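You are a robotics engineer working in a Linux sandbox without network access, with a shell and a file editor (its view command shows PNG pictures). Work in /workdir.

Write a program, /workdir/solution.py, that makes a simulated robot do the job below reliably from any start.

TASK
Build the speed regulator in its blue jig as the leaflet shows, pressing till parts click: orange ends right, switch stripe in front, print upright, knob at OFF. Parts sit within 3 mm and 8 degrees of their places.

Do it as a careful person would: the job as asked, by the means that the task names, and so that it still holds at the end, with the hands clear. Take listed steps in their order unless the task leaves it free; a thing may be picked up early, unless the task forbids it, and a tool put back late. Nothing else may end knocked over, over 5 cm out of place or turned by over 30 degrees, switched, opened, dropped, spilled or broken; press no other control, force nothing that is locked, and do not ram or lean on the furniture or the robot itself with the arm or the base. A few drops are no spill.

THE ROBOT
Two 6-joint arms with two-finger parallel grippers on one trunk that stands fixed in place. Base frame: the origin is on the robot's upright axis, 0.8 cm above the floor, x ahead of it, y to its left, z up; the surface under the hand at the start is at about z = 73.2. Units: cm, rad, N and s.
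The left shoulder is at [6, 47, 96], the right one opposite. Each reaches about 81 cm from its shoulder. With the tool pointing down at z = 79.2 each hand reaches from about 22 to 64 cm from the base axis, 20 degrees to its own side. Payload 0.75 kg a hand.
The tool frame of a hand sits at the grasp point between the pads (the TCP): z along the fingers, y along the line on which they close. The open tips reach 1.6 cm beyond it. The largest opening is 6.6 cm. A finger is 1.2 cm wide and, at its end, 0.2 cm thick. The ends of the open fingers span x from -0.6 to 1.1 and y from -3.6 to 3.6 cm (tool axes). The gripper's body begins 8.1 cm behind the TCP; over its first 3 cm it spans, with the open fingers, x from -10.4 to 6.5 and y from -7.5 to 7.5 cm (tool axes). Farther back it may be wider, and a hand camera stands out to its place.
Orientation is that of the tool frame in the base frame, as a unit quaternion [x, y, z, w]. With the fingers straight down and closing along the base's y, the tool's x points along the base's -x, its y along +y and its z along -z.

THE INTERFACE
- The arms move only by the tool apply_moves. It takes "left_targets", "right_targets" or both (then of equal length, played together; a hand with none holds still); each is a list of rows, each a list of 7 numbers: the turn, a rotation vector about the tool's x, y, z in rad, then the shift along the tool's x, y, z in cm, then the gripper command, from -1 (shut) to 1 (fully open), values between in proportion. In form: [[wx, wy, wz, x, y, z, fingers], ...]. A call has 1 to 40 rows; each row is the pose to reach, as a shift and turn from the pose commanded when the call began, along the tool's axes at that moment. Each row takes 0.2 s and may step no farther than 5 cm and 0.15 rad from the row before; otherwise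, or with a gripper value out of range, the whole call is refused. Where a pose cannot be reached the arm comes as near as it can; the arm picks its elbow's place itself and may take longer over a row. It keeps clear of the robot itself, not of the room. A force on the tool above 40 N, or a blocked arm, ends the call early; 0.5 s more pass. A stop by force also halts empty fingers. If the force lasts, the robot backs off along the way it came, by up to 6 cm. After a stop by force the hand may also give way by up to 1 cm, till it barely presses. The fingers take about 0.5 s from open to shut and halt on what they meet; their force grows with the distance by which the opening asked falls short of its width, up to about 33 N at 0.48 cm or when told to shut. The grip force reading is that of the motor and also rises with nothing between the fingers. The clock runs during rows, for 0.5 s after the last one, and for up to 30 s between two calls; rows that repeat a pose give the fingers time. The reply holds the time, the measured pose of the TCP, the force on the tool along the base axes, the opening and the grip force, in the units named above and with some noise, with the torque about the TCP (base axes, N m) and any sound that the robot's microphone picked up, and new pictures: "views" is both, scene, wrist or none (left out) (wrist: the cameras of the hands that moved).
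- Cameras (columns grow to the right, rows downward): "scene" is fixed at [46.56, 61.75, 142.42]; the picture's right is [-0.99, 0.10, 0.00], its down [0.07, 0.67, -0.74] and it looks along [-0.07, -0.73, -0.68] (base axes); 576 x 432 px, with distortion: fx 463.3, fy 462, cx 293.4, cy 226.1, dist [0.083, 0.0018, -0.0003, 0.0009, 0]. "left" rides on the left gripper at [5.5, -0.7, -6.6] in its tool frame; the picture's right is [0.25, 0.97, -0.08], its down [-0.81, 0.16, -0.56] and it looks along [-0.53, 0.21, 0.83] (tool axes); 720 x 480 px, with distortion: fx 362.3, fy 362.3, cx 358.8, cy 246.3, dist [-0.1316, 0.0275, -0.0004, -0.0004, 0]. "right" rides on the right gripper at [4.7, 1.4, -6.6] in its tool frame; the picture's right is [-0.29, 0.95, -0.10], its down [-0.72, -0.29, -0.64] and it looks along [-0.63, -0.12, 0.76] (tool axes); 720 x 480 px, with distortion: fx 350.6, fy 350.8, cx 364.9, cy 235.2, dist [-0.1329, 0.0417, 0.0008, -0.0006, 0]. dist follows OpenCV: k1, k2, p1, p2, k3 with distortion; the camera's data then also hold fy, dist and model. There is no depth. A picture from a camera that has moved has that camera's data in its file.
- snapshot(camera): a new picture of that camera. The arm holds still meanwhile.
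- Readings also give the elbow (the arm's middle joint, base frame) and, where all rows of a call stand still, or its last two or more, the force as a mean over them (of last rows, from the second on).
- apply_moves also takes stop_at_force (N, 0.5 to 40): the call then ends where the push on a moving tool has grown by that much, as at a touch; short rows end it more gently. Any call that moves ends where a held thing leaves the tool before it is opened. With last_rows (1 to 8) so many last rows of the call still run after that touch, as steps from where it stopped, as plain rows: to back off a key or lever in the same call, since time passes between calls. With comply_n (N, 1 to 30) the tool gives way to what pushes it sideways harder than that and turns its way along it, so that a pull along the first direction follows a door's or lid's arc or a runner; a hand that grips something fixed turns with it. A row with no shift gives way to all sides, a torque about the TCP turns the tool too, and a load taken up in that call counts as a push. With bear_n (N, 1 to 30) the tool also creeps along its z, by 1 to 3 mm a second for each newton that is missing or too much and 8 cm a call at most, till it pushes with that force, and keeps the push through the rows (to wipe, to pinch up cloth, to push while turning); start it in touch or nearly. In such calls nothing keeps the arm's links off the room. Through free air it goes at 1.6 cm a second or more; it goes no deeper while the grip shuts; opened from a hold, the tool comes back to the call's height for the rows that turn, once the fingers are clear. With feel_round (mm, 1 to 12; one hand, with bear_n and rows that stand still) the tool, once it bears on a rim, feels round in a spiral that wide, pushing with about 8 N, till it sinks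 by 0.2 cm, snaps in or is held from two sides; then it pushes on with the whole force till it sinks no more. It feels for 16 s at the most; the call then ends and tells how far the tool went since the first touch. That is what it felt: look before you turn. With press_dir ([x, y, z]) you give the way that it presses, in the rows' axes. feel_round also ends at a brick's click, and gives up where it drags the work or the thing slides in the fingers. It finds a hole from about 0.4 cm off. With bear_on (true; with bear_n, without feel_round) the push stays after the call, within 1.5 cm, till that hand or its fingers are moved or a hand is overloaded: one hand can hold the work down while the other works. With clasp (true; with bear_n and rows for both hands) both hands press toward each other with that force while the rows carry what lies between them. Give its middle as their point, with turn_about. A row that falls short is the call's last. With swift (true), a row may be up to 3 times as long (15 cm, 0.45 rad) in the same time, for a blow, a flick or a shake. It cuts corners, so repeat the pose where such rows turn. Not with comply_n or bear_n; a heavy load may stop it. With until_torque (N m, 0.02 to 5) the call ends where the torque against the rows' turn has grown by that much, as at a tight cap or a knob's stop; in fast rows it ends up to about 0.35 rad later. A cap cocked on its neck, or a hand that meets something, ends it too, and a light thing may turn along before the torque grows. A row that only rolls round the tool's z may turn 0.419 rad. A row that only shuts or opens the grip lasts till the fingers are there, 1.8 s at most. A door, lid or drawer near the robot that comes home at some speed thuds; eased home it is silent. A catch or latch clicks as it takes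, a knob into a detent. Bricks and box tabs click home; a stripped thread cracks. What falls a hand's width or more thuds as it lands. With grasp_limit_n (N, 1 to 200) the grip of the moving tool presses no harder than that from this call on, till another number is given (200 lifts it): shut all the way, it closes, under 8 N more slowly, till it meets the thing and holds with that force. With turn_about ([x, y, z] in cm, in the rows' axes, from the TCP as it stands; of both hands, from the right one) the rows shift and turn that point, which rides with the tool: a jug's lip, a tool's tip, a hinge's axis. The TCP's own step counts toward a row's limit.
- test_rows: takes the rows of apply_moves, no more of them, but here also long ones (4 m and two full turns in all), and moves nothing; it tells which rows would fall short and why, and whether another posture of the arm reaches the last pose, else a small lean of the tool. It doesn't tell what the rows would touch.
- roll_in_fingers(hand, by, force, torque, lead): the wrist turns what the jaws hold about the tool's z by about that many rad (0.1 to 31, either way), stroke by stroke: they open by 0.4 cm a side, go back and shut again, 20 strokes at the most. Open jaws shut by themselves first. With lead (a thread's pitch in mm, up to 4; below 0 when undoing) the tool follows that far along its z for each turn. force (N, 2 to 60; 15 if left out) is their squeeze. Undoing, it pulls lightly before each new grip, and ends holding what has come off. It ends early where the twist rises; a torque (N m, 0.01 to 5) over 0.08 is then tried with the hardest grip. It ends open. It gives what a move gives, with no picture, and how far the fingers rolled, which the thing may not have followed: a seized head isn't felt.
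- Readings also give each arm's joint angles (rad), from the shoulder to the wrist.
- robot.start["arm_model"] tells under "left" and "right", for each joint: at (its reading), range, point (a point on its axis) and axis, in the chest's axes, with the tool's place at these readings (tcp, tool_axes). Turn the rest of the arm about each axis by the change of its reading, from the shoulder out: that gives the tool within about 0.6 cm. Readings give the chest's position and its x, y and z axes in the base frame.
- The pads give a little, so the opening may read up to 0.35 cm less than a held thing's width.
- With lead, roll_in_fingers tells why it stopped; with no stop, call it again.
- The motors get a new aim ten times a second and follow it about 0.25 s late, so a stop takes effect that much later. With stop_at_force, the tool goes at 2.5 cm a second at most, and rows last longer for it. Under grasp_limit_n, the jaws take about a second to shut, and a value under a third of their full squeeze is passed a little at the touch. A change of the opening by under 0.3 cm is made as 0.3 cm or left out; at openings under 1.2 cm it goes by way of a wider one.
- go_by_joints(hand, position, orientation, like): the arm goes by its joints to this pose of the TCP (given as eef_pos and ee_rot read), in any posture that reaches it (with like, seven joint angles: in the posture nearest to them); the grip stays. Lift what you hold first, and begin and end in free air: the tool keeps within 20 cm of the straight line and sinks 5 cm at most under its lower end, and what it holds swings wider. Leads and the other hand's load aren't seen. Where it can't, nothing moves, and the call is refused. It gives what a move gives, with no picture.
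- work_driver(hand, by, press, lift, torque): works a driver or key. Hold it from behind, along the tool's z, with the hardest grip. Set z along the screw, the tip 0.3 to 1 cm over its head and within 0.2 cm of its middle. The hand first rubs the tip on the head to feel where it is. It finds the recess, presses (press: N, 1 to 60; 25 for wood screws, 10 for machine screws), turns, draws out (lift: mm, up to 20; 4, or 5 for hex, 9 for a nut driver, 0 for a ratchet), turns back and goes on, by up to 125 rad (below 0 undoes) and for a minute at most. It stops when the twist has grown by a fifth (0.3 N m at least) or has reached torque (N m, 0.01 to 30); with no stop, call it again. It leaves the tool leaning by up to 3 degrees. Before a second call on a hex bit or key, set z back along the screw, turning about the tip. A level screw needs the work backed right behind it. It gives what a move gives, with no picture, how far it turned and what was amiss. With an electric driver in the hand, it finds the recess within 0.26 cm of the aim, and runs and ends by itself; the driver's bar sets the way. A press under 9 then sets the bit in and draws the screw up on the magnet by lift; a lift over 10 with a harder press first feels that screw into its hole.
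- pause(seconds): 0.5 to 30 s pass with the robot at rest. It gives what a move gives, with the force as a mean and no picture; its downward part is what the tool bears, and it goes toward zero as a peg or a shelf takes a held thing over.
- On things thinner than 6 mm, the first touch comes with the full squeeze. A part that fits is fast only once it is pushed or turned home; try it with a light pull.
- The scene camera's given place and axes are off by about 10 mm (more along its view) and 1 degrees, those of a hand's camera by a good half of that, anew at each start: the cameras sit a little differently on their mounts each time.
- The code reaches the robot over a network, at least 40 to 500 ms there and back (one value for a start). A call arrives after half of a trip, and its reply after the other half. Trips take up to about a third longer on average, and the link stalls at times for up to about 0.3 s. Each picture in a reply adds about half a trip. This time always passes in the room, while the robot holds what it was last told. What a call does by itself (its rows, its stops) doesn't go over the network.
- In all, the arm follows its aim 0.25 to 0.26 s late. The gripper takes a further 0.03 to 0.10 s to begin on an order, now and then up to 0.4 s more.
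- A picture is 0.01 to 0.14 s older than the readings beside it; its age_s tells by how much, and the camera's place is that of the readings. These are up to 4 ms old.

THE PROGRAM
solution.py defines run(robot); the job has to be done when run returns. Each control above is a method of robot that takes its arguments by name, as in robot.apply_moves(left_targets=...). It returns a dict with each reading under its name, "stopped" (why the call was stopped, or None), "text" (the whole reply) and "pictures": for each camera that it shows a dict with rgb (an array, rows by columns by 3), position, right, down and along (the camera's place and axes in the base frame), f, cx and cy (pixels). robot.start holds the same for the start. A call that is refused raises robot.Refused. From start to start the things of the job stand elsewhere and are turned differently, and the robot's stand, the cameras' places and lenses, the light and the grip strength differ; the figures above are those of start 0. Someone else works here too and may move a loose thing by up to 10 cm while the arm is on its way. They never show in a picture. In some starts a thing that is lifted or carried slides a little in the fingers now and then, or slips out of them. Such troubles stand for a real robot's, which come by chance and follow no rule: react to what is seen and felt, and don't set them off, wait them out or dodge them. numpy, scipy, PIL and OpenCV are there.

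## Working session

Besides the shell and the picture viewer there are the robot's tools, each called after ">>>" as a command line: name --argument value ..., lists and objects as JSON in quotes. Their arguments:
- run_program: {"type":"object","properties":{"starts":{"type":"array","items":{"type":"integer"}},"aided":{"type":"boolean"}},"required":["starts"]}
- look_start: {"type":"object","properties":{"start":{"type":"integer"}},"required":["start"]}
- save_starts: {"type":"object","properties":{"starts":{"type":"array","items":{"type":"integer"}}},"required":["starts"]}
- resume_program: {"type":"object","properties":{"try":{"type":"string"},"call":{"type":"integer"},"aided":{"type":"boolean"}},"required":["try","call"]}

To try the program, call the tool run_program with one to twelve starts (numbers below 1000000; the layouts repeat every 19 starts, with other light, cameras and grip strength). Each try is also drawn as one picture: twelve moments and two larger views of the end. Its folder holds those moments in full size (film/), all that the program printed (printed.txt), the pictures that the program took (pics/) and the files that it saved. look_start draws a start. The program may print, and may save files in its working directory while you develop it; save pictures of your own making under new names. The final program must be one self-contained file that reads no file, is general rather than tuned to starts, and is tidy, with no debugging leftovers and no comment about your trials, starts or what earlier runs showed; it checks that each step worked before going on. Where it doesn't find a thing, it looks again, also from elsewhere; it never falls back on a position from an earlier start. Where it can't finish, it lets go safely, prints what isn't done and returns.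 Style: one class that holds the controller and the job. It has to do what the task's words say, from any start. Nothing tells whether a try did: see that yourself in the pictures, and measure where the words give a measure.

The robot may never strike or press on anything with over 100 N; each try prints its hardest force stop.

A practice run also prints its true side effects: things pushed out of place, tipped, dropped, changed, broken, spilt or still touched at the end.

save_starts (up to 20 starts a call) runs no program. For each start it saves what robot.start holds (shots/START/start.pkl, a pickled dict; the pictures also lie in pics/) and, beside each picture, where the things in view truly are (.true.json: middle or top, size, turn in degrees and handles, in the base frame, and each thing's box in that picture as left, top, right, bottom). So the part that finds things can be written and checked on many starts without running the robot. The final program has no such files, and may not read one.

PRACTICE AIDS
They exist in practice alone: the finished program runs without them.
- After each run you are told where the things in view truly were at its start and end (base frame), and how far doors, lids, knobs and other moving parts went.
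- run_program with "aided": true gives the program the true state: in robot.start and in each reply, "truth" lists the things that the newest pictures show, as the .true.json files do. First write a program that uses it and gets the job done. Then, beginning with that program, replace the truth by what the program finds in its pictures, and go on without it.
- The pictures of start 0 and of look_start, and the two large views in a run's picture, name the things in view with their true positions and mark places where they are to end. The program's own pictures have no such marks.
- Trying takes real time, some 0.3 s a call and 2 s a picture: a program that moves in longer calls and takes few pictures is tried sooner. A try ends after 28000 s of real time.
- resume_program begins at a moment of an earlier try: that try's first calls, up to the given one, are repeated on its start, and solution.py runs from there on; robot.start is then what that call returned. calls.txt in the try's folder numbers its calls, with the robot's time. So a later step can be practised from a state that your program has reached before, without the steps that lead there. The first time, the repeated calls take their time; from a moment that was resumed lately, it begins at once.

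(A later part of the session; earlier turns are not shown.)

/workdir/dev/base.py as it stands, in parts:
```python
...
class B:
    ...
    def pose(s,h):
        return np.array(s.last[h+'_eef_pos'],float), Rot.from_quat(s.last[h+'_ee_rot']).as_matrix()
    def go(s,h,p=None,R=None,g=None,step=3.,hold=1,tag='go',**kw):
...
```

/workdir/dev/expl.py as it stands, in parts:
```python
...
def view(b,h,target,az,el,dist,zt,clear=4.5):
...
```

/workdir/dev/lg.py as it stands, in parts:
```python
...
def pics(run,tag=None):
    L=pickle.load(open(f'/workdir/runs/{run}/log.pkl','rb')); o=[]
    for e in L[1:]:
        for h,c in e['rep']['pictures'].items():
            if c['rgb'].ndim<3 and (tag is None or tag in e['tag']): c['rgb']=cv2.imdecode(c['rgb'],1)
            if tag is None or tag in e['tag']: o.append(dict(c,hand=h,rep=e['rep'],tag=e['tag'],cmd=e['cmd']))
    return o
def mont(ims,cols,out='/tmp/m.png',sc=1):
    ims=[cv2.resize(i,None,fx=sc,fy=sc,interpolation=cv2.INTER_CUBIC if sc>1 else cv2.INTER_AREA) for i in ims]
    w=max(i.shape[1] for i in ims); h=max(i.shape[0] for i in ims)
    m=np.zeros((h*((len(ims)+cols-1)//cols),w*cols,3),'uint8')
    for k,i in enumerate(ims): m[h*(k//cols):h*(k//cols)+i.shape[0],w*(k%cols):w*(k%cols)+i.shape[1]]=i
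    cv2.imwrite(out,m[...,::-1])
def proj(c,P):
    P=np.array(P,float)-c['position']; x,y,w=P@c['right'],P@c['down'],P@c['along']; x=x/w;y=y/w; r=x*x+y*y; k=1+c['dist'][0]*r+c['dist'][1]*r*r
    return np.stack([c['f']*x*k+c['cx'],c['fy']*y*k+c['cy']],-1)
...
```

View /tmp/m.png

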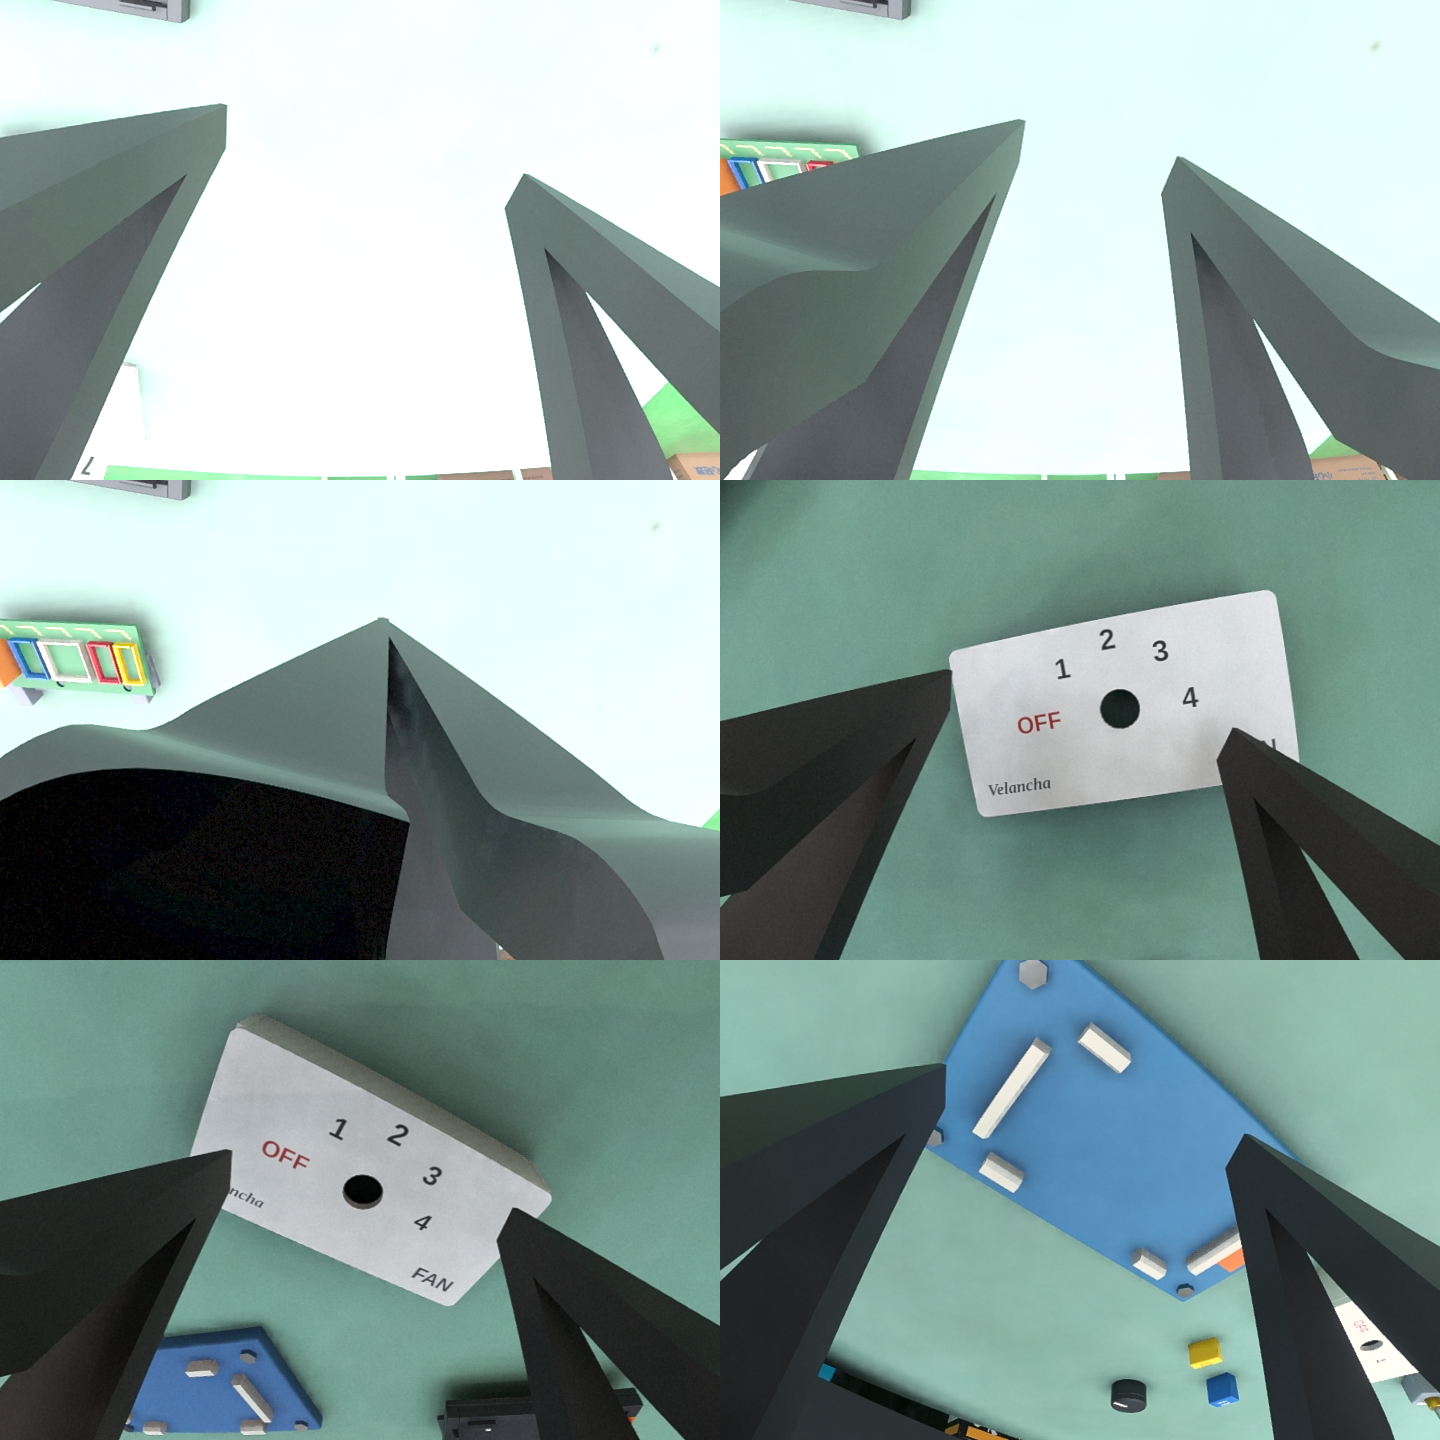

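```bash
mkdir -p /workdir/src; cd /workdir/src; cat > a_geom.py <<'EOF'
import itertools
from types import SimpleNamespace as Record

import cv2
import numpy as np
from scipy.spatial.transform import Rotation

# ---------------------------------------------------------------- poses (4 x 4, cm)

UP = np.array([0.0, 0.0, 1.0])


def pose(turn=(0, 0, 0), shift=(0, 0, 0)):
    T = np.eye(4)
    T[:3, :3] = cv2.Rodrigues(np.array(turn, float))[0]
    T[:3, 3] = shift
    return T


def slide(x=0.0, y=0.0, z=0.0):
    return pose(shift=(x, y, z))


def spin(x=0.0, y=0.0, z=0.0):
    return pose(turn=(x, y, z))


def inv(T):
    U = np.eye(4)
    U[:3, :3] = T[:3, :3].T
    U[:3, 3] = -U[:3, :3] @ T[:3, 3]
    return U


def to_pose(six):
    return pose(six[:3], six[3:6])


def to_six(T):
    return np.concatenate([Rotation.from_matrix(T[:3, :3]).as_rotvec(), T[:3, 3]])


def carry(T, points):
    return np.asarray(points, float) @ T[:3, :3].T + T[:3, 3]


def norm(v):
    return np.sqrt(np.sum(np.square(v), axis=-1))


def unit(v):
    return v / np.maximum(norm(v), 1e-12)[..., None]


def yaw_of(T):
    return np.arctan2(T[1, 0] - T[0, 1], T[0, 0] + T[1, 1])


def tilt_of(T):
    return np.arccos(np.clip(T[2, 2], -1, 1))


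def adjoint(T):
    """Maps a small motion in the frame T to the same motion in T's parent frame."""
    A = np.zeros((6, 6))
    A[:3, :3] = A[3:, 3:] = T[:3, :3]
    A[3:, :3] = np.cross(T[:3, 3], T[:3, :3].T).T
    return A


def certainty(turn, shift):
    """Information matrix of a pose known to these standard deviations (rad, cm)."""
    return np.diag(np.concatenate([np.ones(3) * turn, np.ones(3) * shift]) ** -2.0)


EOF
cat > b_solid.py <<'EOF'
# ---------------------------------------------------------------- solids

def loft(rings, colour, rounding=0.0, plain=False):
    """Convex solid through rings of corners, lowest first. A plain one only hides other things."""
    rings = np.array(rings, float)
    m, n = rings.shape[:2]
    corners = rings.reshape(-1, 3)
    faces = [list(range(n)), list(range((m - 1) * n, m * n))]
    edges = []
    for j, i in itertools.product(range(m), range(n)):
        a, b = j * n + i, j * n + (i + 1) % n
        edges.append((a, b, 2 + a - n if j else 0, 2 + a if j < m - 1 else 1))
        if j < m - 1:
            faces.append([a, b, b + n, a + n])
            edges.append((b, b + n, 2 + a, 2 + b))
    planes = []
    for face in faces:
        p = corners[face]
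        normal = unit(np.cross(p, np.roll(p, -1, 0)).sum(0))
        normal *= np.sign(normal @ (p.mean(0) - corners.mean(0)))
        planes.append([*normal, normal @ p.mean(0)])
    return Record(corners=corners, edges=np.array(edges), planes=np.array(planes),
                  colour=colour, rounding=rounding, plain=plain)


def ring(x, y, half_x, half_y, z):
    return [(x + i * half_x, y + j * half_y, z) for i, j in ((-1, -1), (1, -1), (1, 1), (-1, 1))]


def block(x, y, half_x, half_y, low, high, colour, bevel=(0, 0, 0), **style):
    rings = [ring(x, y, half_x, half_y, low), ring(x, y, half_x, half_y, high - bevel[2])]
    if bevel[2]:
        rings.append(ring(x, y, half_x - bevel[0], half_y - bevel[1], high))
    return loft(rings, colour, **style)


def drum(x, y, profile, colour, sides=24, **style):
    a = np.arange(sides) * 2 * np.pi / sides
    return loft([np.stack([x + r * np.cos(a), y + r * np.sin(a), 0 * a + z], 1) for r, z in profile],
                colour, **style)


def shape(solids):
    """Joins solids into one rigid shape with common corner, face and edge tables."""
    corner_at = np.cumsum([0] + [len(s.corners) for s in solids])
    face_at = np.cumsum([0] + [len(s.planes) for s in solids])
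    lined = [k for k, s in enumerate(solids) if not s.plain]
    return Record(
        solids=solids, corner_at=corner_at, face_at=face_at,
        corners=np.vstack([s.corners for s in solids]),
        planes=np.vstack([s.planes for s in solids]),
        colours=np.vstack([np.tile(s.colour, (len(s.planes), 1)) for s in solids]).astype(float),
        edges=np.vstack([solids[k].edges + np.repeat([corner_at[k], face_at[k]], 2) for k in lined]),
        rounding=np.concatenate([np.full(len(solids[k].edges), solids[k].rounding) for k in lined]))


def placed(T, solids):
    """The same solids, moved by T."""
    moved = []
    for s in solids:
        normals = s.planes[:, :3] @ T[:3, :3].T
        planes = np.column_stack([normals, s.planes[:, 3] + normals @ T[:3, 3]])
        moved.append(Record(**{**vars(s), "corners": carry(T, s.corners), "planes": planes}))
    return moved


EOF
cat > d_vision.py <<'EOF'
# ---------------------------------------------------------------- fitting shapes to pictures

# Log colour as brightness and two hue axes; shading is less certain than hue, so it counts less.
TONE_AXES = np.array([[0.33, 0.34, 0.33], [0.9, -0.9, 0.0], [0.5, 0.5, -1.0]], np.float32)


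def tone(rgb):
    return np.log(np.asarray(rgb, np.float32) + 25) @ TONE_AXES.T


def as_view(picture):
    rgb = np.asarray(picture["rgb"])[..., :3].astype(np.float32)
    given = np.eye(4)
    given[:3, :3] = Rotation.from_matrix(
        np.array([picture["right"], picture["down"], picture["along"]]).T).as_matrix()
    given[:3, 3] = picture["position"]
    return Record(rgb=rgb, given=given, blurred={}, size=np.array(rgb.shape[1::-1]),
                  f=np.array([picture["f"], picture.get("fy", picture["f"])]),
                  centre=np.array([picture["cx"], picture["cy"]]) + PIXEL_SHIFT,
                  dist=np.array(picture.get("dist", np.zeros(5)), float))


def blurred(view, sigma):
    if sigma not in view.blurred:
        view.blurred[sigma] = cv2.GaussianBlur(view.rgb, (0, 0), sigma)
    return view.blurred[sigma]


def pixels(view, rays):
    """Pixels of rays (x / z, y / z in the camera's frame)."""
    k1, k2, p1, p2, k3 = view.dist
    x, y = rays[..., 0], rays[..., 1]
    r = np.minimum(x * x + y * y, 3.0)
    k = 1 + r * (k1 + r * (k2 + r * k3))
    return np.stack([x * k + 2 * p1 * x * y + p2 * (r + 2 * x * x),
                     y * k + p1 * (r + 2 * y * y) + 2 * p2 * x * y], -1) * view.f + view.centre


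def rays_at(view, uv):
    uv = np.asarray(uv, float)
    rays = (uv - view.centre) / view.f
    for _ in range(12):
        rays = rays + (uv - pixels(view, rays)) / view.f
    return rays


def rays_to(points):
    return points[..., :2] / np.maximum(points[..., 2:], 0.05)


def in_picture(view, rays, margin=3):
    uv = pixels(view, rays)
    return ((uv > margin) & (uv < view.size - 1 - margin)).all(-1)


def colours_at(view, rays, sigma=0.5):
    uv = pixels(view, rays).astype(np.float32)
    flat = uv.reshape(len(uv), -1, 2)
    return cv2.remap(blurred(view, sigma), flat, None, cv2.INTER_LINEAR,
                     borderMode=cv2.BORDER_REPLICATE).reshape(*uv.shape[:-1], 3)


def cast(rays, bodies):
    """The first body and face that each ray meets; bodies are (shape, pose in the camera)."""
    depth = np.full(len(rays), np.inf)
    owner, face = np.full(len(rays), -1), np.zeros(len(rays), int)
    x, y = rays.T
    lines = np.stack([x, y, np.ones(len(rays))])
    for b, (form, T) in enumerate(bodies):
        normals = form.planes[:, :3] @ T[:3, :3].T
        offsets = form.planes[:, 3] + normals @ T[:3, 3]
        seen = rays_to(carry(T, form.corners))
        low = np.minimum.reduceat(seen, form.corner_at[:-1])
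        high = np.maximum.reduceat(seen, form.corner_at[:-1])
        near = (x >= low[:, :1]) & (x <= high[:, :1]) & (y >= low[:, 1:]) & (y <= high[:, 1:])
        for k in np.flatnonzero(near.any(1)):
            i = np.flatnonzero(near[k])
            own = slice(form.face_at[k], form.face_at[k + 1])
            slope = normals[own] @ lines[:, i] + 1e-15
            t = offsets[own, None] / slope
            entries = np.where(slope < 0, t, -np.inf)
            enter = entries.max(0)
            hit = (enter < np.where(slope > 0, t, np.inf).min(0)) & (enter > 0) & (enter < depth[i])
            i = i[hit]
            depth[i], owner[i], face[i] = enter[hit], b, own.start + entries[:, hit].argmax(0)
    return owner, face


def shades(owner, face, bodies, up, ground):
    """Expected colour of what rays meet: faces look the darker the less they face upward."""
    colour = np.tile(np.array(ground, float), (len(owner), 1))
    for b, (form, T) in enumerate(bodies):
        f = face[owner == b]
        lit = 0.66 + 0.34 * np.maximum(form.planes[f, :3] @ (T[:3, :3].T @ up), -0.3)
        colour[owner == b] = form.colours[f] * lit[:, None]
    return colour


def outline(view, form, T, others=(), spacing=3.0, most=900):
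    """Points on the visible edges of a shape, with the colour step expected across each."""
    f = view.f[0]
    eye = inv(T)[:3, 3]
    normals = form.planes[:, :3]
    facing = normals @ eye > form.planes[:, 3]
    a, b, left, right = form.edges.T
    creased = (normals[left] * normals[right]).sum(1) < 0.88
    rim = facing[left] != facing[right]
    ahead = carry(T, form.corners)
    seen = rays_to(ahead)
    length = norm(seen[a] - seen[b]) * f * (rim | (creased & facing[left]))
    length *= np.minimum(ahead[a, 2], ahead[b, 2]) > 0.5
    total = np.cumsum(length)
    spacing = max(spacing, total[-1] / (2 * most))
    marks = np.arange(spacing / 2, total[-1], spacing)
    e = np.searchsorted(total, marks)
    back = (total[e] - marks) / length[e]
    za, zb = ahead[a[e], 2], ahead[b[e], 2]
    back = back * zb / (back * zb + (1 - back) * za)
    span = form.corners[b[e]] - form.corners[a[e]]
    points = form.corners[b[e]] - back[:, None] * span
    sheer = unit(np.cross(points - eye, span))
    across = unit((sheer @ T[:3, :3].T)[:, :2])
    rays = rays_to(carry(T, points))
    bodies = [(form, T), *others]
    probes = np.array([-0.3, 0.3, -1.3, 1.3, -4.0, 4.0]) / f
    owner, face = cast((rays + probes[:, None, None] * across).reshape(-1, 2), bodies)
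    tones = tone(shades(owner, face, bodies, view.up, TABLE)).reshape(6, -1, 3)
    owner, face = owner.reshape(6, -1), face.reshape(6, -1)
    step = (tones[1] + 2 * tones[3] - tones[0] - 2 * tones[2]) / 3
    own = (owner[:2] == 0) & ((face[:2] == left[e]) | (face[:2] == right[e]))
    wide = (face[0] == face[4]) & (face[1] == face[5])
    vague = own.all(0) & wide & (norm(step) < 0.15)
    grazed = ((owner[4] > 0) & (owner[4] != owner[0])) | ((owner[5] > 0) & (owner[5] != owner[1]))
    keep = own.any(0) & ~grazed & (vague | (norm(step) >= 0.15)) & in_picture(view, rays)
    step[vague] = (0.2, 0, 0)
    corner = normals[left[e]] + normals[right[e]]
    out = np.where(rim[e, None], sheer * np.sign((sheer * corner).sum(1))[:, None], unit(corner))
    points = points + form.rounding[e, None] * (out - corner)
    return Record(points=points[keep], across=across[keep], step=step[keep], vague=vague[keep],
                  edge=e[keep], back=back[keep], bend=(out - corner)[keep], spacing=spacing,
                  wide=(owner[4] != owner[5])[keep] | wide[keep])


def likeness(seen, step, vague):
    """How well colour steps that are seen agree with the expected ones, from 0 to 1."""
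    size = norm(step)[:, None]
    along = np.einsum("nkc,nc->nk", seen, step) / size
    along = np.where(vague[:, None], np.abs(along), np.maximum(along, 0))
    return (along / (norm(seen) + 0.02)) ** 3 * np.minimum(along / (0.4 * size), 1)


def edge_offsets(view, line, rays, reach):
    """For each outline point: how far (px) the best matching edge lies across it, and how good it is."""
    pitch = 0.5 if reach <= 4 else 1.0 if reach <= 10 else 2.0
    half = int(reach / pitch) + 3
    t = np.arange(-half, half + 1) * pitch
    along = line.across[:, ::-1] * (1, -1)
    grid = (t[:, None, None] * line.across[:, None, None]
            + np.array([-1.2, 0, 1.2])[:, None] * along[:, None, None])
    rgb = colours_at(view, rays[:, None, None] + grid / view.f[0], pitch).mean(2)
    tones = tone(rgb)
    wide = np.pad(tones, ((0, 0), (1, 1), (0, 0)), "edge")
    quality = likeness(wide[:, 6:] - wide[:, :-6], line.step, line.vague)[:, 1:-1]
    slope = norm(rgb[:, 4:] - rgb[:, :-4])
    before, here, after = slope[:, :-2], slope[:, 1:-1], slope[:, 2:]
    quality = quality * ((here >= before) & (here > after))
    t = t[3:-3]
    best = (quality * np.sqrt(here) * np.exp(-(t / reach) ** 2)).argmax(1)
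    i = np.arange(len(rays)), best
    nudge = 0.5 * (after[i] - before[i]) / np.maximum(2 * here[i] - before[i] - after[i], 1e-6)
    return t[best] + np.clip(nudge, -0.5, 0.5) * pitch, quality[i]


def edge_errors(view, line, T, targets):
    """Distances (px) of outline points from their edges, and their change with a motion of the shape."""
    ahead = carry(T, line.points)
    rays = rays_to(ahead)
    pull = np.column_stack([line.across, -(line.across * rays).sum(1)]) * view.f[0] / ahead[:, 2:]
    pull = pull @ T[:3, :3]
    return ((rays - targets) * line.across).sum(1) * view.f[0], np.hstack([np.cross(line.points, pull), pull])


def refine(view, form, T, prior, others=(), reaches=(8, 5, 3, 2, 2), anchor=None):
    """Fits a shape's pose in the camera to the picture's edges, starting from T.

    prior is the information matrix of the belief that the pose is anchor (T if left out).
    The result holds the pose, the picture's own information and the share of edges found."""
    anchor = T if anchor is None else anchor
    fit = Record(T=T, info=np.zeros((6, 6)), push=np.zeros(6), score=0.0, length=0.0)
    line = drawn = None
    for reach in reaches:
        if line is None or np.abs(rays_to(carry(T, line.points)) - drawn).max() * view.f[0] > 1.5:
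            line = outline(view, form, T, others, most=900 if reach <= 4 else 400)
            drawn = rays_to(carry(T, line.points))
        if len(line.points) < 8:
            return Record(T=T, info=np.zeros((6, 6)), push=np.zeros(6), score=0.0, length=0.0)
        rays = rays_to(carry(T, line.points))
        offsets, quality = edge_offsets(view, line, rays, reach)
        targets = rays + offsets[:, None] * line.across / view.f[0]
        trust = quality / (0.25 + 0.06 * np.bincount(line.edge)[line.edge]) * np.where(line.vague, 0.15, 1)
        for width in np.maximum(reach * np.array([0.8, 0.5, 0.3, 0.25]), 0.9):
            errors, J = edge_errors(view, line, T, targets)
            weights = trust / (1 + (errors / width) ** 2) ** 2 / width ** 2
            fit.info, fit.push = J.T @ (weights[:, None] * J), J.T @ (weights * errors)
            change = -np.linalg.solve(fit.info + prior, fit.push + prior @ to_six(inv(anchor) @ T))
            T = T @ to_pose(change)
            fit.push = fit.push + fit.info @ change
        found = np.minimum(quality * 1.5, 1) * np.exp(-(errors / 1.5) ** 2)
        fit.T, fit.length, fit.line, fit.targets, fit.weights = T, len(found) * line.spacing, line, targets, weights
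        fit.score = float(np.average(found, weights=np.minimum(norm(line.step), 0.6)))
    return fit


def shifts(view, form, T, reach, others=(), count=2):
    """The best few placements of a shape within reach (px) of T in the picture, as (score, pose)."""
    line = outline(view, form, T, others, most=160)
    if len(line.points) < 8:
        return []
    extent = np.ptp(rays_to(carry(T, line.points)), axis=0).max() * view.f[0]
    pitch = 1.0 if extent < 40 and reach < 15 else 2.0 if extent < 130 and reach < 50 else 4.0
    ticks = np.arange(-int(reach / pitch), int(reach / pitch) + 1) * pitch / view.f[0]
    moves = np.stack(np.meshgrid(ticks, ticks), -1).reshape(-1, 2)
    rays = rays_to(carry(T, line.points))[:, None] + moves
    side = line.across[:, None] * (0.5 + pitch) / view.f[0]
    seen = tone(colours_at(view, rays + side, pitch / 2)) - tone(colours_at(view, rays - side, pitch / 2))
    scores = np.average(likeness(seen, line.step, line.vague), axis=0,
                        weights=np.minimum(norm(line.step), 0.6) * (0.3 + line.wide))
    table = scores.reshape(len(ticks), -1)
    peaks = np.flatnonzero(table == cv2.dilate(table, np.ones((5, 5))))
    depth = carry(T, line.points)[:, 2].mean()
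    return [(scores[k], slide(*moves[k] * depth) @ T) for k in peaks[np.argsort(-scores[peaks])[:count]]]


EOF
cd ../dev; cat > eng.py <<'EOF'
import sys,pickle,json,time
for f in ['a_geom','b_solid','d_vision']: exec(open(f'/workdir/src/{f}.py').read())
PIXEL_SHIFT=0.0
TABLE=(105,165,145)
from lg import pics,mont,tr
np.set_printoptions(precision=3,suppress=True,linewidth=170)
def mkview(c):
    v=as_view(c); v.up=v.given[2,:3].copy()
    if 'rep' in c and c['hand']!='scene':
        r=c['rep']; h=c['hand']; v.tool=pose(Rotation.from_quat(r[h+'_ee_rot']).as_rotvec(),r[h+'_eef_pos']); v.width=r[h+'_grip_width']; v.mount=inv(v.tool)@v.given; v.hand=h; v.rep=r
    return v
def draw(v,items,sc=2,box=None,others=()):
    pts=[]
    for form,T in items:
        l=outline(v,form,T,others,spacing=3,most=3000); pts.append(pixels(v,rays_to(carry(T,l.points))))
    P=np.vstack(pts)
    if box is None:
        lo=np.maximum(P.min(0)-12,0).astype(int); hi=np.minimum(P.max(0)+12,v.size).astype(int)
    else: lo,hi=np.array(box[:2]),np.array(box[2:])
    if sc>20: sc=sc/max(hi-lo)
    im=cv2.resize(v.rgb[lo[1]:hi[1],lo[0]:hi[0]],None,fx=sc,fy=sc,interpolation=cv2.INTER_CUBIC)
    im=np.ascontiguousarray((255*(im.clip(0,255)/255)**.75).astype('uint8'))
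    for k,P in enumerate(pts):
        for p in P: cv2.circle(im,tuple(int(x) for x in ((p-lo+.5)*sc-.5)*16),14,[(255,0,255),(255,255,0),(0,255,255)][k%3],-1,cv2.LINE_AA,4)
    return im
def bundle(make,par,free,obs,iters=6,sig=0.3,reaches=(3,2),verbose=True):
    """obs: list of Record(view,T,prior,anchor,others,arg). Fits shape parameters."""
    p0=dict(par)
    for it in range(iters):
        H=np.eye(len(free))/sig**2; g=H@np.array([par[k]-p0[k] for k in free]); cache={}
        for o in obs:
            key=getattr(o,'arg',None)
            if key not in cache:
                mk=(lambda p:make(Record(**p))) if key is None else (lambda p:make(Record(**p),key))
                cache[key]=(mk(par),[mk({**par,k:par[k]+1e-4}) for k in free])
            form,dforms=cache[key]
            f=refine(o.view,form,o.T,o.prior,o.others,reaches,o.anchor); o.T=f.T; o.fit=f
            if f.score<0.35: continue
            l=f.line; err,J=edge_errors(o.view,l,f.T,f.targets); w=f.weights
            def pts(s): E=s.edges[l.edge]; return s.corners[E[:,1]]*(1-l.back[:,None])+s.corners[E[:,0]]*l.back[:,None]+s.rounding[l.edge,None]*l.bend
            b0=pts(form); K=np.array([((pts(s)-b0)/1e-4*J[:,3:]).sum(1) for s in dforms]).T
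            A=np.linalg.inv(J.T@(w[:,None]*J)+o.prior); Bm=K.T@(w[:,None]*J)
            H+=K.T@(w[:,None]*K)-Bm@A@Bm.T; g+=K.T@(w*err)-Bm@A@(J.T@(w*err)+o.prior@to_six(inv(o.anchor)@f.T))
        d=-np.linalg.solve(H,g)
        for k,x in zip(free,d): par[k]=float(par[k]+x)
    sd=np.sqrt(np.diag(np.linalg.inv(H)))
    if verbose:
        print(' '.join('%s=%.3f(%.3f)'%(k,par[k],s) for k,s in zip(free,sd))); print('scores',np.round([o.fit.score for o in obs],2))
    return par
EOF
cat > fing.py <<'EOF'
from eng import *
import os
from scipy.optimize import least_squares
sets=[]
for r,h in [('004_start1','left'),('004_start2','left'),('004_start16','right'),('005_start9','right'),('005_start12','right')]:
    sets.append([mkview(c) for c in pics(r,'fing')])
mont([(255*np.clip(s[2].rgb/200.,0,1)**.6).astype('uint8') for s in sets],3,sc=.6)
for s in sets: print(s[0].mount[:3,3],[v.width for v in s])
s=sets[0]
def tri(obs):
    A=np.zeros((3,3));b=np.zeros(3)
    for v,uv,side in obs:
        d=unit(v.mount[:3,:3]@np.append(rays_at(v,uv),1)); o=v.mount[:3,3]-[0,side*v.width/2,0]
        M=np.eye(3)-np.outer(d,d);A+=M;b+=M@o
    return np.linalg.solve(A,b)
print('A',tri([(s[4],(226.5,105),-1),(s[4],(524,174),1),(s[1],(305,121),-1),(s[1],(458,156),1)]))
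print('B',tri([(s[4],(226,147),-1),(s[4],(505,208),1),(s[1],(299,161),-1),(s[1],(441.5,194),1)]))
def onplane(v,uv,side,dy=0):
    d=v.mount[:3,:3]@np.append(rays_at(v,uv),1); o=v.mount[:3,3]-[0,side*v.width/2+dy,0]; return o-d*o[1]/d[1]
A=tri([(s[4],(226.5,105),-1),(s[4],(524,174),1),(s[1],(305,121),-1),(s[1],(458,156),1)])
for uv in [(524,174),(505,208),(555,478),(719,311)]: print(onplane(s[4],uv,1,A[1]))
EOF
python3 fing.py
```

```text
[ 4.617 -1.885 -6.274] [5.0, 3.31, 1.69, 0.0, 6.55]
[ 4.726 -1.74  -6.581] [5.0, 3.29, 1.7, 0.0, 6.59]
[ 4.67   1.784 -6.239] [4.99, 3.31, 1.72, 0.0, 6.59]
[ 4.883  1.441 -6.713] [4.99, 3.31, 1.72, 0.0, 6.59]
[ 4.578  1.176 -6.241] [5.0, 3.31, 1.69, 0.0, 6.59]
A [ 1.282 -0.595  1.021]
B [ 0.295 -0.578  1.053]
[1.252 0.    1.028]
[0.284 0.    1.022]
[-1.012  0.    -4.487]
[ 2.567  0.    -3.919]
```

View /tmp/m.png

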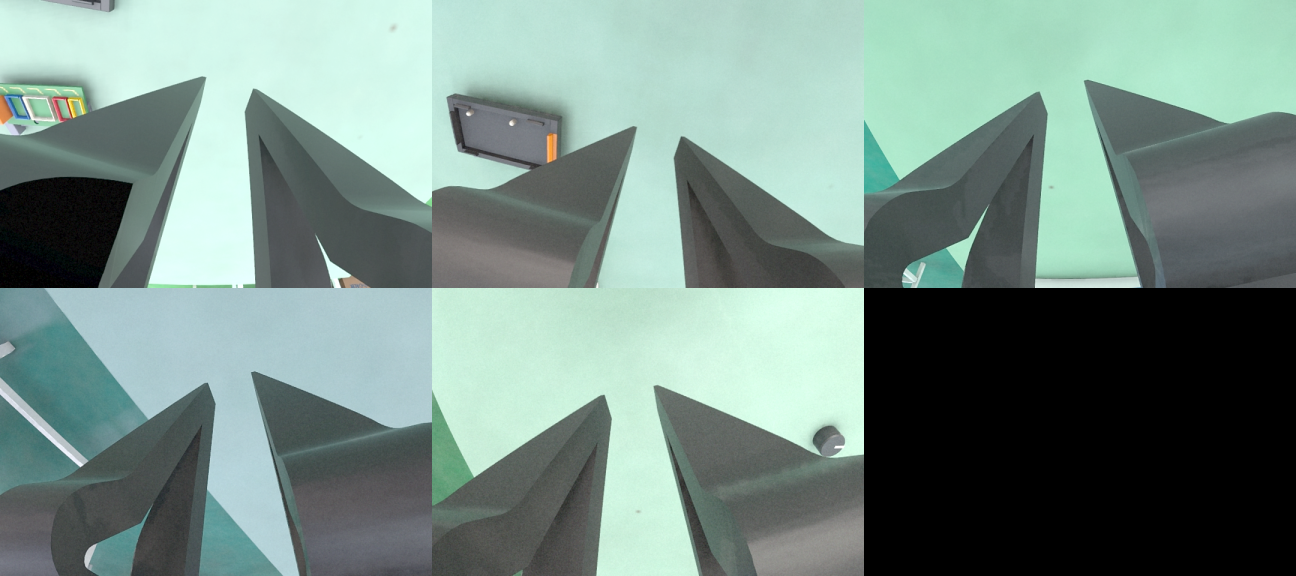

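```bash
cd /workdir/dev; cat > fing.py <<'EOF'
from eng import *
import os
def mk(p,w):
    S=[]
    for s in(-1,1):
        def rg(z):
            k=(p.zt-z)/4; xa=p.xa+k*p.da; xb=p.xb+k*p.db; t=p.t0+k*p.dt; xo=p.xa+k*p.do
            y=w/2+p.d
            return [(xa,s*y,z),(xo,s*(y+t),z),(xb,s*(y+t),z),(xb,s*y,z)]
        S.append(loft([rg(-4.5),rg(p.zt)],(45,45,45)))
    return shape(S)
par=dict(zt=1.4,xa=.65,xb=-.35,da=1.06,db=-.94,do=1.06,t0=.12,dt=1.5,d=0.)
obs=[]
V=[]
for r in ['004_start1','004_start2','004_start16','005_start9','005_start12']:
    V+=[mkview(c) for c in pics(r,'fing') if c['rep'][c['hand']+'_grip_width']>1]
for i in sorted(map(int,os.listdir('../shots'))):
    s=pickle.load(open(f'../shots/{i}/start.pkl','rb'))
    V+=[mkview(dict(s['pictures'][h],hand=h,rep=s)) for h in('left','right')]
prior=certainty(0.006,0.35)
def init(v):
    form=mk(Record(**par),v.width); T0=inv(v.mount)
    C=sorted([c for dz in np.arange(-1.2,1.21,.3) for c in shifts(v,form,slide(z=dz)@T0,60,count=1)],key=lambda c:-c[0])[:2]
    return max([refine(v,form,T,prior,reaches=(14,8,5,3,2),anchor=T0) for _,T in C],key=lambda f:f.score).T
t=time.time()
obs=[Record(view=v,T=init(v),prior=prior,anchor=inv(v.mount),others=(),arg=v.width) for v in V[:20]]
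print(time.time()-t)
bundle(mk,par,['da','db','do','t0','dt','xb'],obs,reaches=(10,4,2),sig=1,verbose=False)
obs=[Record(view=v,T=init(v),prior=prior,anchor=inv(v.mount),others=(),arg=v.width) for v in V]
bundle(mk,par,['zt','xa','da','db','do','t0','dt','xb'],obs,reaches=(4,2),sig=1)
E=np.array([to_six(inv(o.anchor)@o.T) for o in obs]); E[:,:3]*=57.3
print(E[:12]); print(E[20:].mean(0),E[20:].std(0),E[20::2].mean(0),E[21::2].mean(0))
mont([draw(o.view,[(mk(Record(**par),o.arg),o.T)],.8,(0,0,720,480)) for o in [obs[k] for k in (1,6,10,21)]],2)
pickle.dump((par,[(o.T,o.arg) for o in obs]),open('fing.pkl','wb'))
EOF
time python3 fing.py
```

```text
7.768136739730835
zt=1.400(1.000) xa=0.650(1.000) da=1.060(1.000) db=-0.940(1.000) do=1.060(1.000) t0=0.120(1.000) dt=1.500(1.000) xb=-0.350(1.000)
scores [0.04 0.05 0.04 0.04 0.04 0.06 0.03 0.05 0.04 0.03 0.04 0.06 0.05 0.05 0.02 0.07 0.06 0.05 0.05 0.07 0.02 0.04 0.04 0.04 0.04 0.06 0.05 0.06 0.05 0.03 0.06 0.03 0.06
 0.07 0.05 0.03 0.07 0.05 0.04 0.07 0.07 0.05 0.09 0.04 0.06 0.04 0.05 0.04 0.02 0.04 0.12 0.04 0.05 0.04 0.05 0.06 0.05 0.05 0.04 0.05 0.04 0.05 0.04 0.04 0.05 0.05
 0.06 0.04 0.03 0.34 0.05 0.05 0.06 0.05 0.18 0.09 0.05 0.04 0.06 0.05 0.05 0.05 0.05 0.05 0.03 0.04 0.06 0.06 0.05 0.04 0.09 0.05 0.06 0.05 0.04 0.05 0.07 0.03]
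[[-0.007 -0.004 -0.003  0.497 -0.563 -0.249]
 [-0.094 -0.021  0.012  0.537 -0.552 -0.759]
 [ 0.037 -0.037 -0.007  0.154 -0.13   0.205]
 [ 0.037  0.016 -0.063  0.489 -0.601 -0.282]
 [ 0.008 -0.026 -0.016  0.041 -0.43  -0.128]
 [ 0.046 -0.013  0.084  0.146 -0.412 -0.344]
 [ 0.037 -0.024 -0.023 -0.021 -0.408  0.203]
 [ 0.024  0.022 -0.005  0.155 -0.411 -0.492]
 [ 0.026 -0.019 -0.034  0.725  0.56  -0.445]
 [ 0.077 -0.024  0.008  0.794  0.475 -0.741]
 [-0.008 -0.048  0.026  0.734  0.324 -0.767]
 [ 0.08  -0.003 -0.034  0.611  0.541 -0.2  ]]
[ 0.003 -0.006  0.003  0.313 -0.117 -0.327] [0.086 0.05  0.046 0.341 0.297 0.304] [ 0.012 -0.013 -0.007  0.309 -0.222 -0.312] [-0.005  0.001  0.014  0.316 -0.012 -0.342]
real	0m59.016s
user	0m50.677s
sys	0m7.037s
```

View /tmp/m.png

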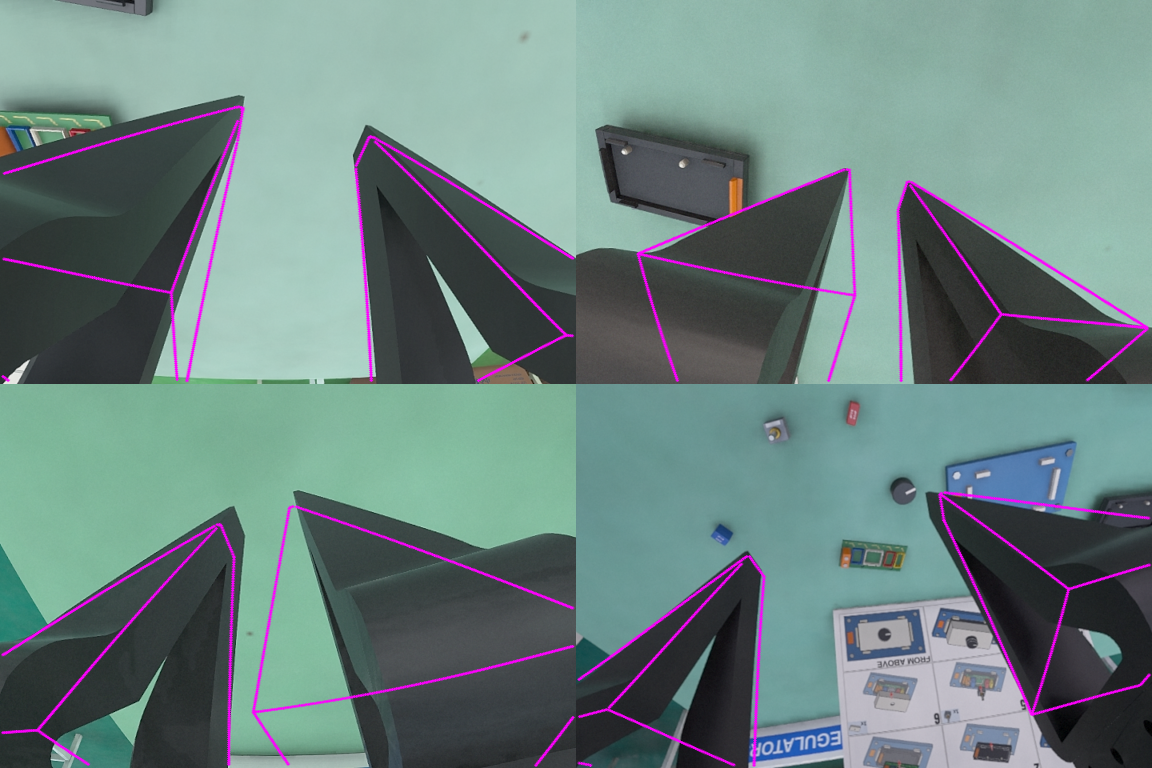

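```bash
cd /workdir/dev; cat > /tmp/t.py <<'EOF'
from eng import *
from scipy.optimize import least_squares
s=[mkview(c) for c in pics('004_start1','fing')]
D={'outer':[(4,-1,(221,104)),(4,-1,(0,137)),(4,1,(527,174)),(4,1,(719,290)),(1,-1,(299,120)),(1,-1,(0,196)),(1,1,(463,157)),(1,1,(719,325)),(3,-1,(378,139)),(3,-1,(180,238)),(3,1,(389,140)),(3,1,(630,320))],
'inner':[(4,-1,(226,147)),(4,-1,(71,479)),(4,1,(505,208)),(4,1,(555,478)),(1,-1,(299,161)),(1,-1,(192,479)),(1,1,(441.5,194)),(1,1,(471,479))],
'crease':[(4,1,(524,174)),(4,1,(719,311)),(1,-1,(305,121)),(1,-1,(160,262)),(1,1,(458,156)),(1,1,(600,322)),(3,1,(480,310)),(3,-1,(386,300))]}
for n,obs in D.items():
    def f(x):
        r=[]
        for k,side,uv in obs:
            v=s[k]; d=unit(v.mount[:3,:3]@np.append(rays_at(v,uv),1)); o=v.mount[:3,3]+[-.6,.587,.4]
            a=np.array([x[0],side*(v.width/2+x[1]),1.4]); u=np.array([x[2],side*x[3],-4])
            r.append(unit(np.cross(a-o,u))@d*385)
        return r
    r=least_squares(f,[.6,0,-1 if n=='inner' else 1,1.5 if n=='outer' else 0]); print(n,r.x,r.fun.round(1))
EOF
PYTHONPATH=. python3 /tmp/t.py
```

```text
Traceback (most recent call last):
  File "/tmp/t.py", line 1, in <module>
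    from eng import *
  File "/workdir/dev/eng.py", line 2, in <module>
    for f in ['a_geom','b_solid','d_vision']: exec(open(f'/workdir/src/{f}.py').read())
                                              ~~~~^^^^^^^^^^^^^^^^^^^^^^^^^^^^^^^^^^^^^
  File "<string>", line 4, in <module>
ModuleNotFoundError: No module named 'cv2'
```

```bash
cd /workdir/dev; echo $PYTHONPATH; cp /tmp/t.py t.py; python3 t.py
```

```text
outer [0.694 0.118 0.779 1.84 ] [-0.1  2.2  1.1  2.3  0.2  4.4 -0.6  1.2 -0.5 -1.3 -0.6  2.6]
inner [-0.314 -0.006 -1.529  0.446] [ 0.4  3.   0.3  0.2 -0.2 -1.1 -0.4  2. ]
crease [ 0.683 -0.032  0.756  0.454] [  0.6 -10.4   1.6  15.1  -1.3  14.   10.6  -5.5]
```

```bash
cd /workdir/dev; python3 - <<'EOF'
import re
s=open('../src/b_solid.py').read()
s=s.replace('''rounding=0.0, plain=False):
    """Convex solid through rings of corners, lowest first. A plain one only hides other things."""''','''rounding=0.0, lines="all"):
    """Convex solid through rings of corners; lines tells which edges to look for: all, rim or none."""''')
s=s.replace("plain=plain","lines=lines").replace("if not s.plain]",'if s.lines != "none"]')
s=s.replace("""        rounding=np.conc""","""        creases=np.concatenate([np.full(len(solids[k].edges), solids[k].lines == "all") for k in lined]),
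        rounding=np.conc""")
open('../src/b_solid.py','w').write(s)
s=open('../src/d_vision.py').read()
s=s.replace("creased = (normals[left] * normals[right]).sum(1) < 0.88","creased = form.creases & ((normals[left] * normals[right]).sum(1) < 0.88)")
open('../src/d_vision.py','w').write(s)
s=open('fing.py').read()
a=s.index('def mk'); b=s.index('obs=[]')
s=s[:a]+'''def mk(p,w):
    S=[]
    for s in(-1,1):
        def rg(z):
            k=(p.zt-z)/4; y=w/2+p.d
            return [(p.xa+k*p.da,s*(y+k*p.di),z),(p.xa+k*p.do,s*(y+p.t0+k*p.dt),z),(p.xb+k*p.db,s*(y+p.t0+k*p.dt),z),(p.xb+k*p.db,s*(y+k*p.di),z)]
        S.append(loft([rg(-6),rg(p.zt)],(45,45,45),lines='rim'))
        S.append(block(0,s*(w/2+3.6),p.xa+p.bx,1.9,-7,p.zt-p.bz,(45,45,45),lines='none'))
    return shape(S)
par=dict(zt=1.4,xa=.69,xb=-.31,da=.77,db=-1.53,do=.77,t0=.12,dt=1.84,d=0.,di=.45,bx=1.,bz=4.)
'''+s[b:]
s=s.replace("['da','db'","['di','da','db'").replace("['zt','xa'","['d','di','zt','xa'")
open('fing.py','w').write(s)
EOF
time python3 fing.py
```

```text
4.117194652557373
d=0.016(0.010) di=0.389(0.004) zt=1.695(0.046) xa=0.805(0.038) da=0.770(1.000) db=-1.422(0.008) do=0.803(0.006) t0=0.160(0.004) dt=1.747(0.015) xb=-0.202(0.039)
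scores [0.98 0.97 0.96 0.97 0.9  0.94 0.98 0.8  0.97 0.99 0.98 0.97 0.98 0.98 0.97 0.96 0.99 0.99 0.97 0.99 0.99 0.93 0.89 0.95 0.97 0.94 0.96 0.92 0.97 0.98 0.88 0.95 0.98
 0.99 0.95 0.98 0.96 0.85 0.98 0.96 0.99 0.96 0.97 0.96 0.98 0.94 0.95 0.97 0.99 0.98 0.96 0.93 0.94 0.95 0.93 0.74 0.98 0.99 0.95 0.96 0.95 0.88 0.97 0.98 0.97 0.81
 0.99 0.98 0.95 0.9  0.58 0.98 0.97 0.98 0.96 0.74 0.96 0.99 0.94 0.98 0.94 0.97 0.97 0.94 0.87 0.96 0.97 0.97 0.98 0.97 0.98 0.97 0.96 0.98 0.98 0.97 0.96 0.97]
[[-0.695 -0.267 -0.132  0.454 -0.586 -0.542]
 [-0.709 -0.253 -0.114  0.425 -0.588 -0.482]
 [-0.601 -0.313  0.166  0.428 -0.582 -0.455]
 [-0.656 -0.149 -0.198  0.445 -0.631 -0.574]
 [ 0.289  0.019  0.444 -0.126 -0.444 -0.209]
 [ 0.274 -0.037  0.324 -0.12  -0.412 -0.175]
 [ 0.166 -0.064  0.259 -0.192 -0.39  -0.032]
 [ 0.305  0.02   0.346 -0.116 -0.41  -0.19 ]
 [-0.551  0.337  0.213  0.363  0.389  0.362]
 [-0.46   0.295  0.134  0.309  0.387  0.427]
 [-0.44   0.234  0.04   0.228  0.346  0.63 ]
 [-0.48   0.417  0.23   0.314  0.38   0.356]]
[ 0.023 -0.026  0.026 -0.037 -0.133  0.013] [0.323 0.321 0.325 0.454 0.324 0.487] [-0.019 -0.068  0.182 -0.064 -0.094  0.064] [ 0.064  0.017 -0.131 -0.011 -0.173 -0.038]
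real	0m35.117s
user	0m30.037s
sys	0m4.435s
```

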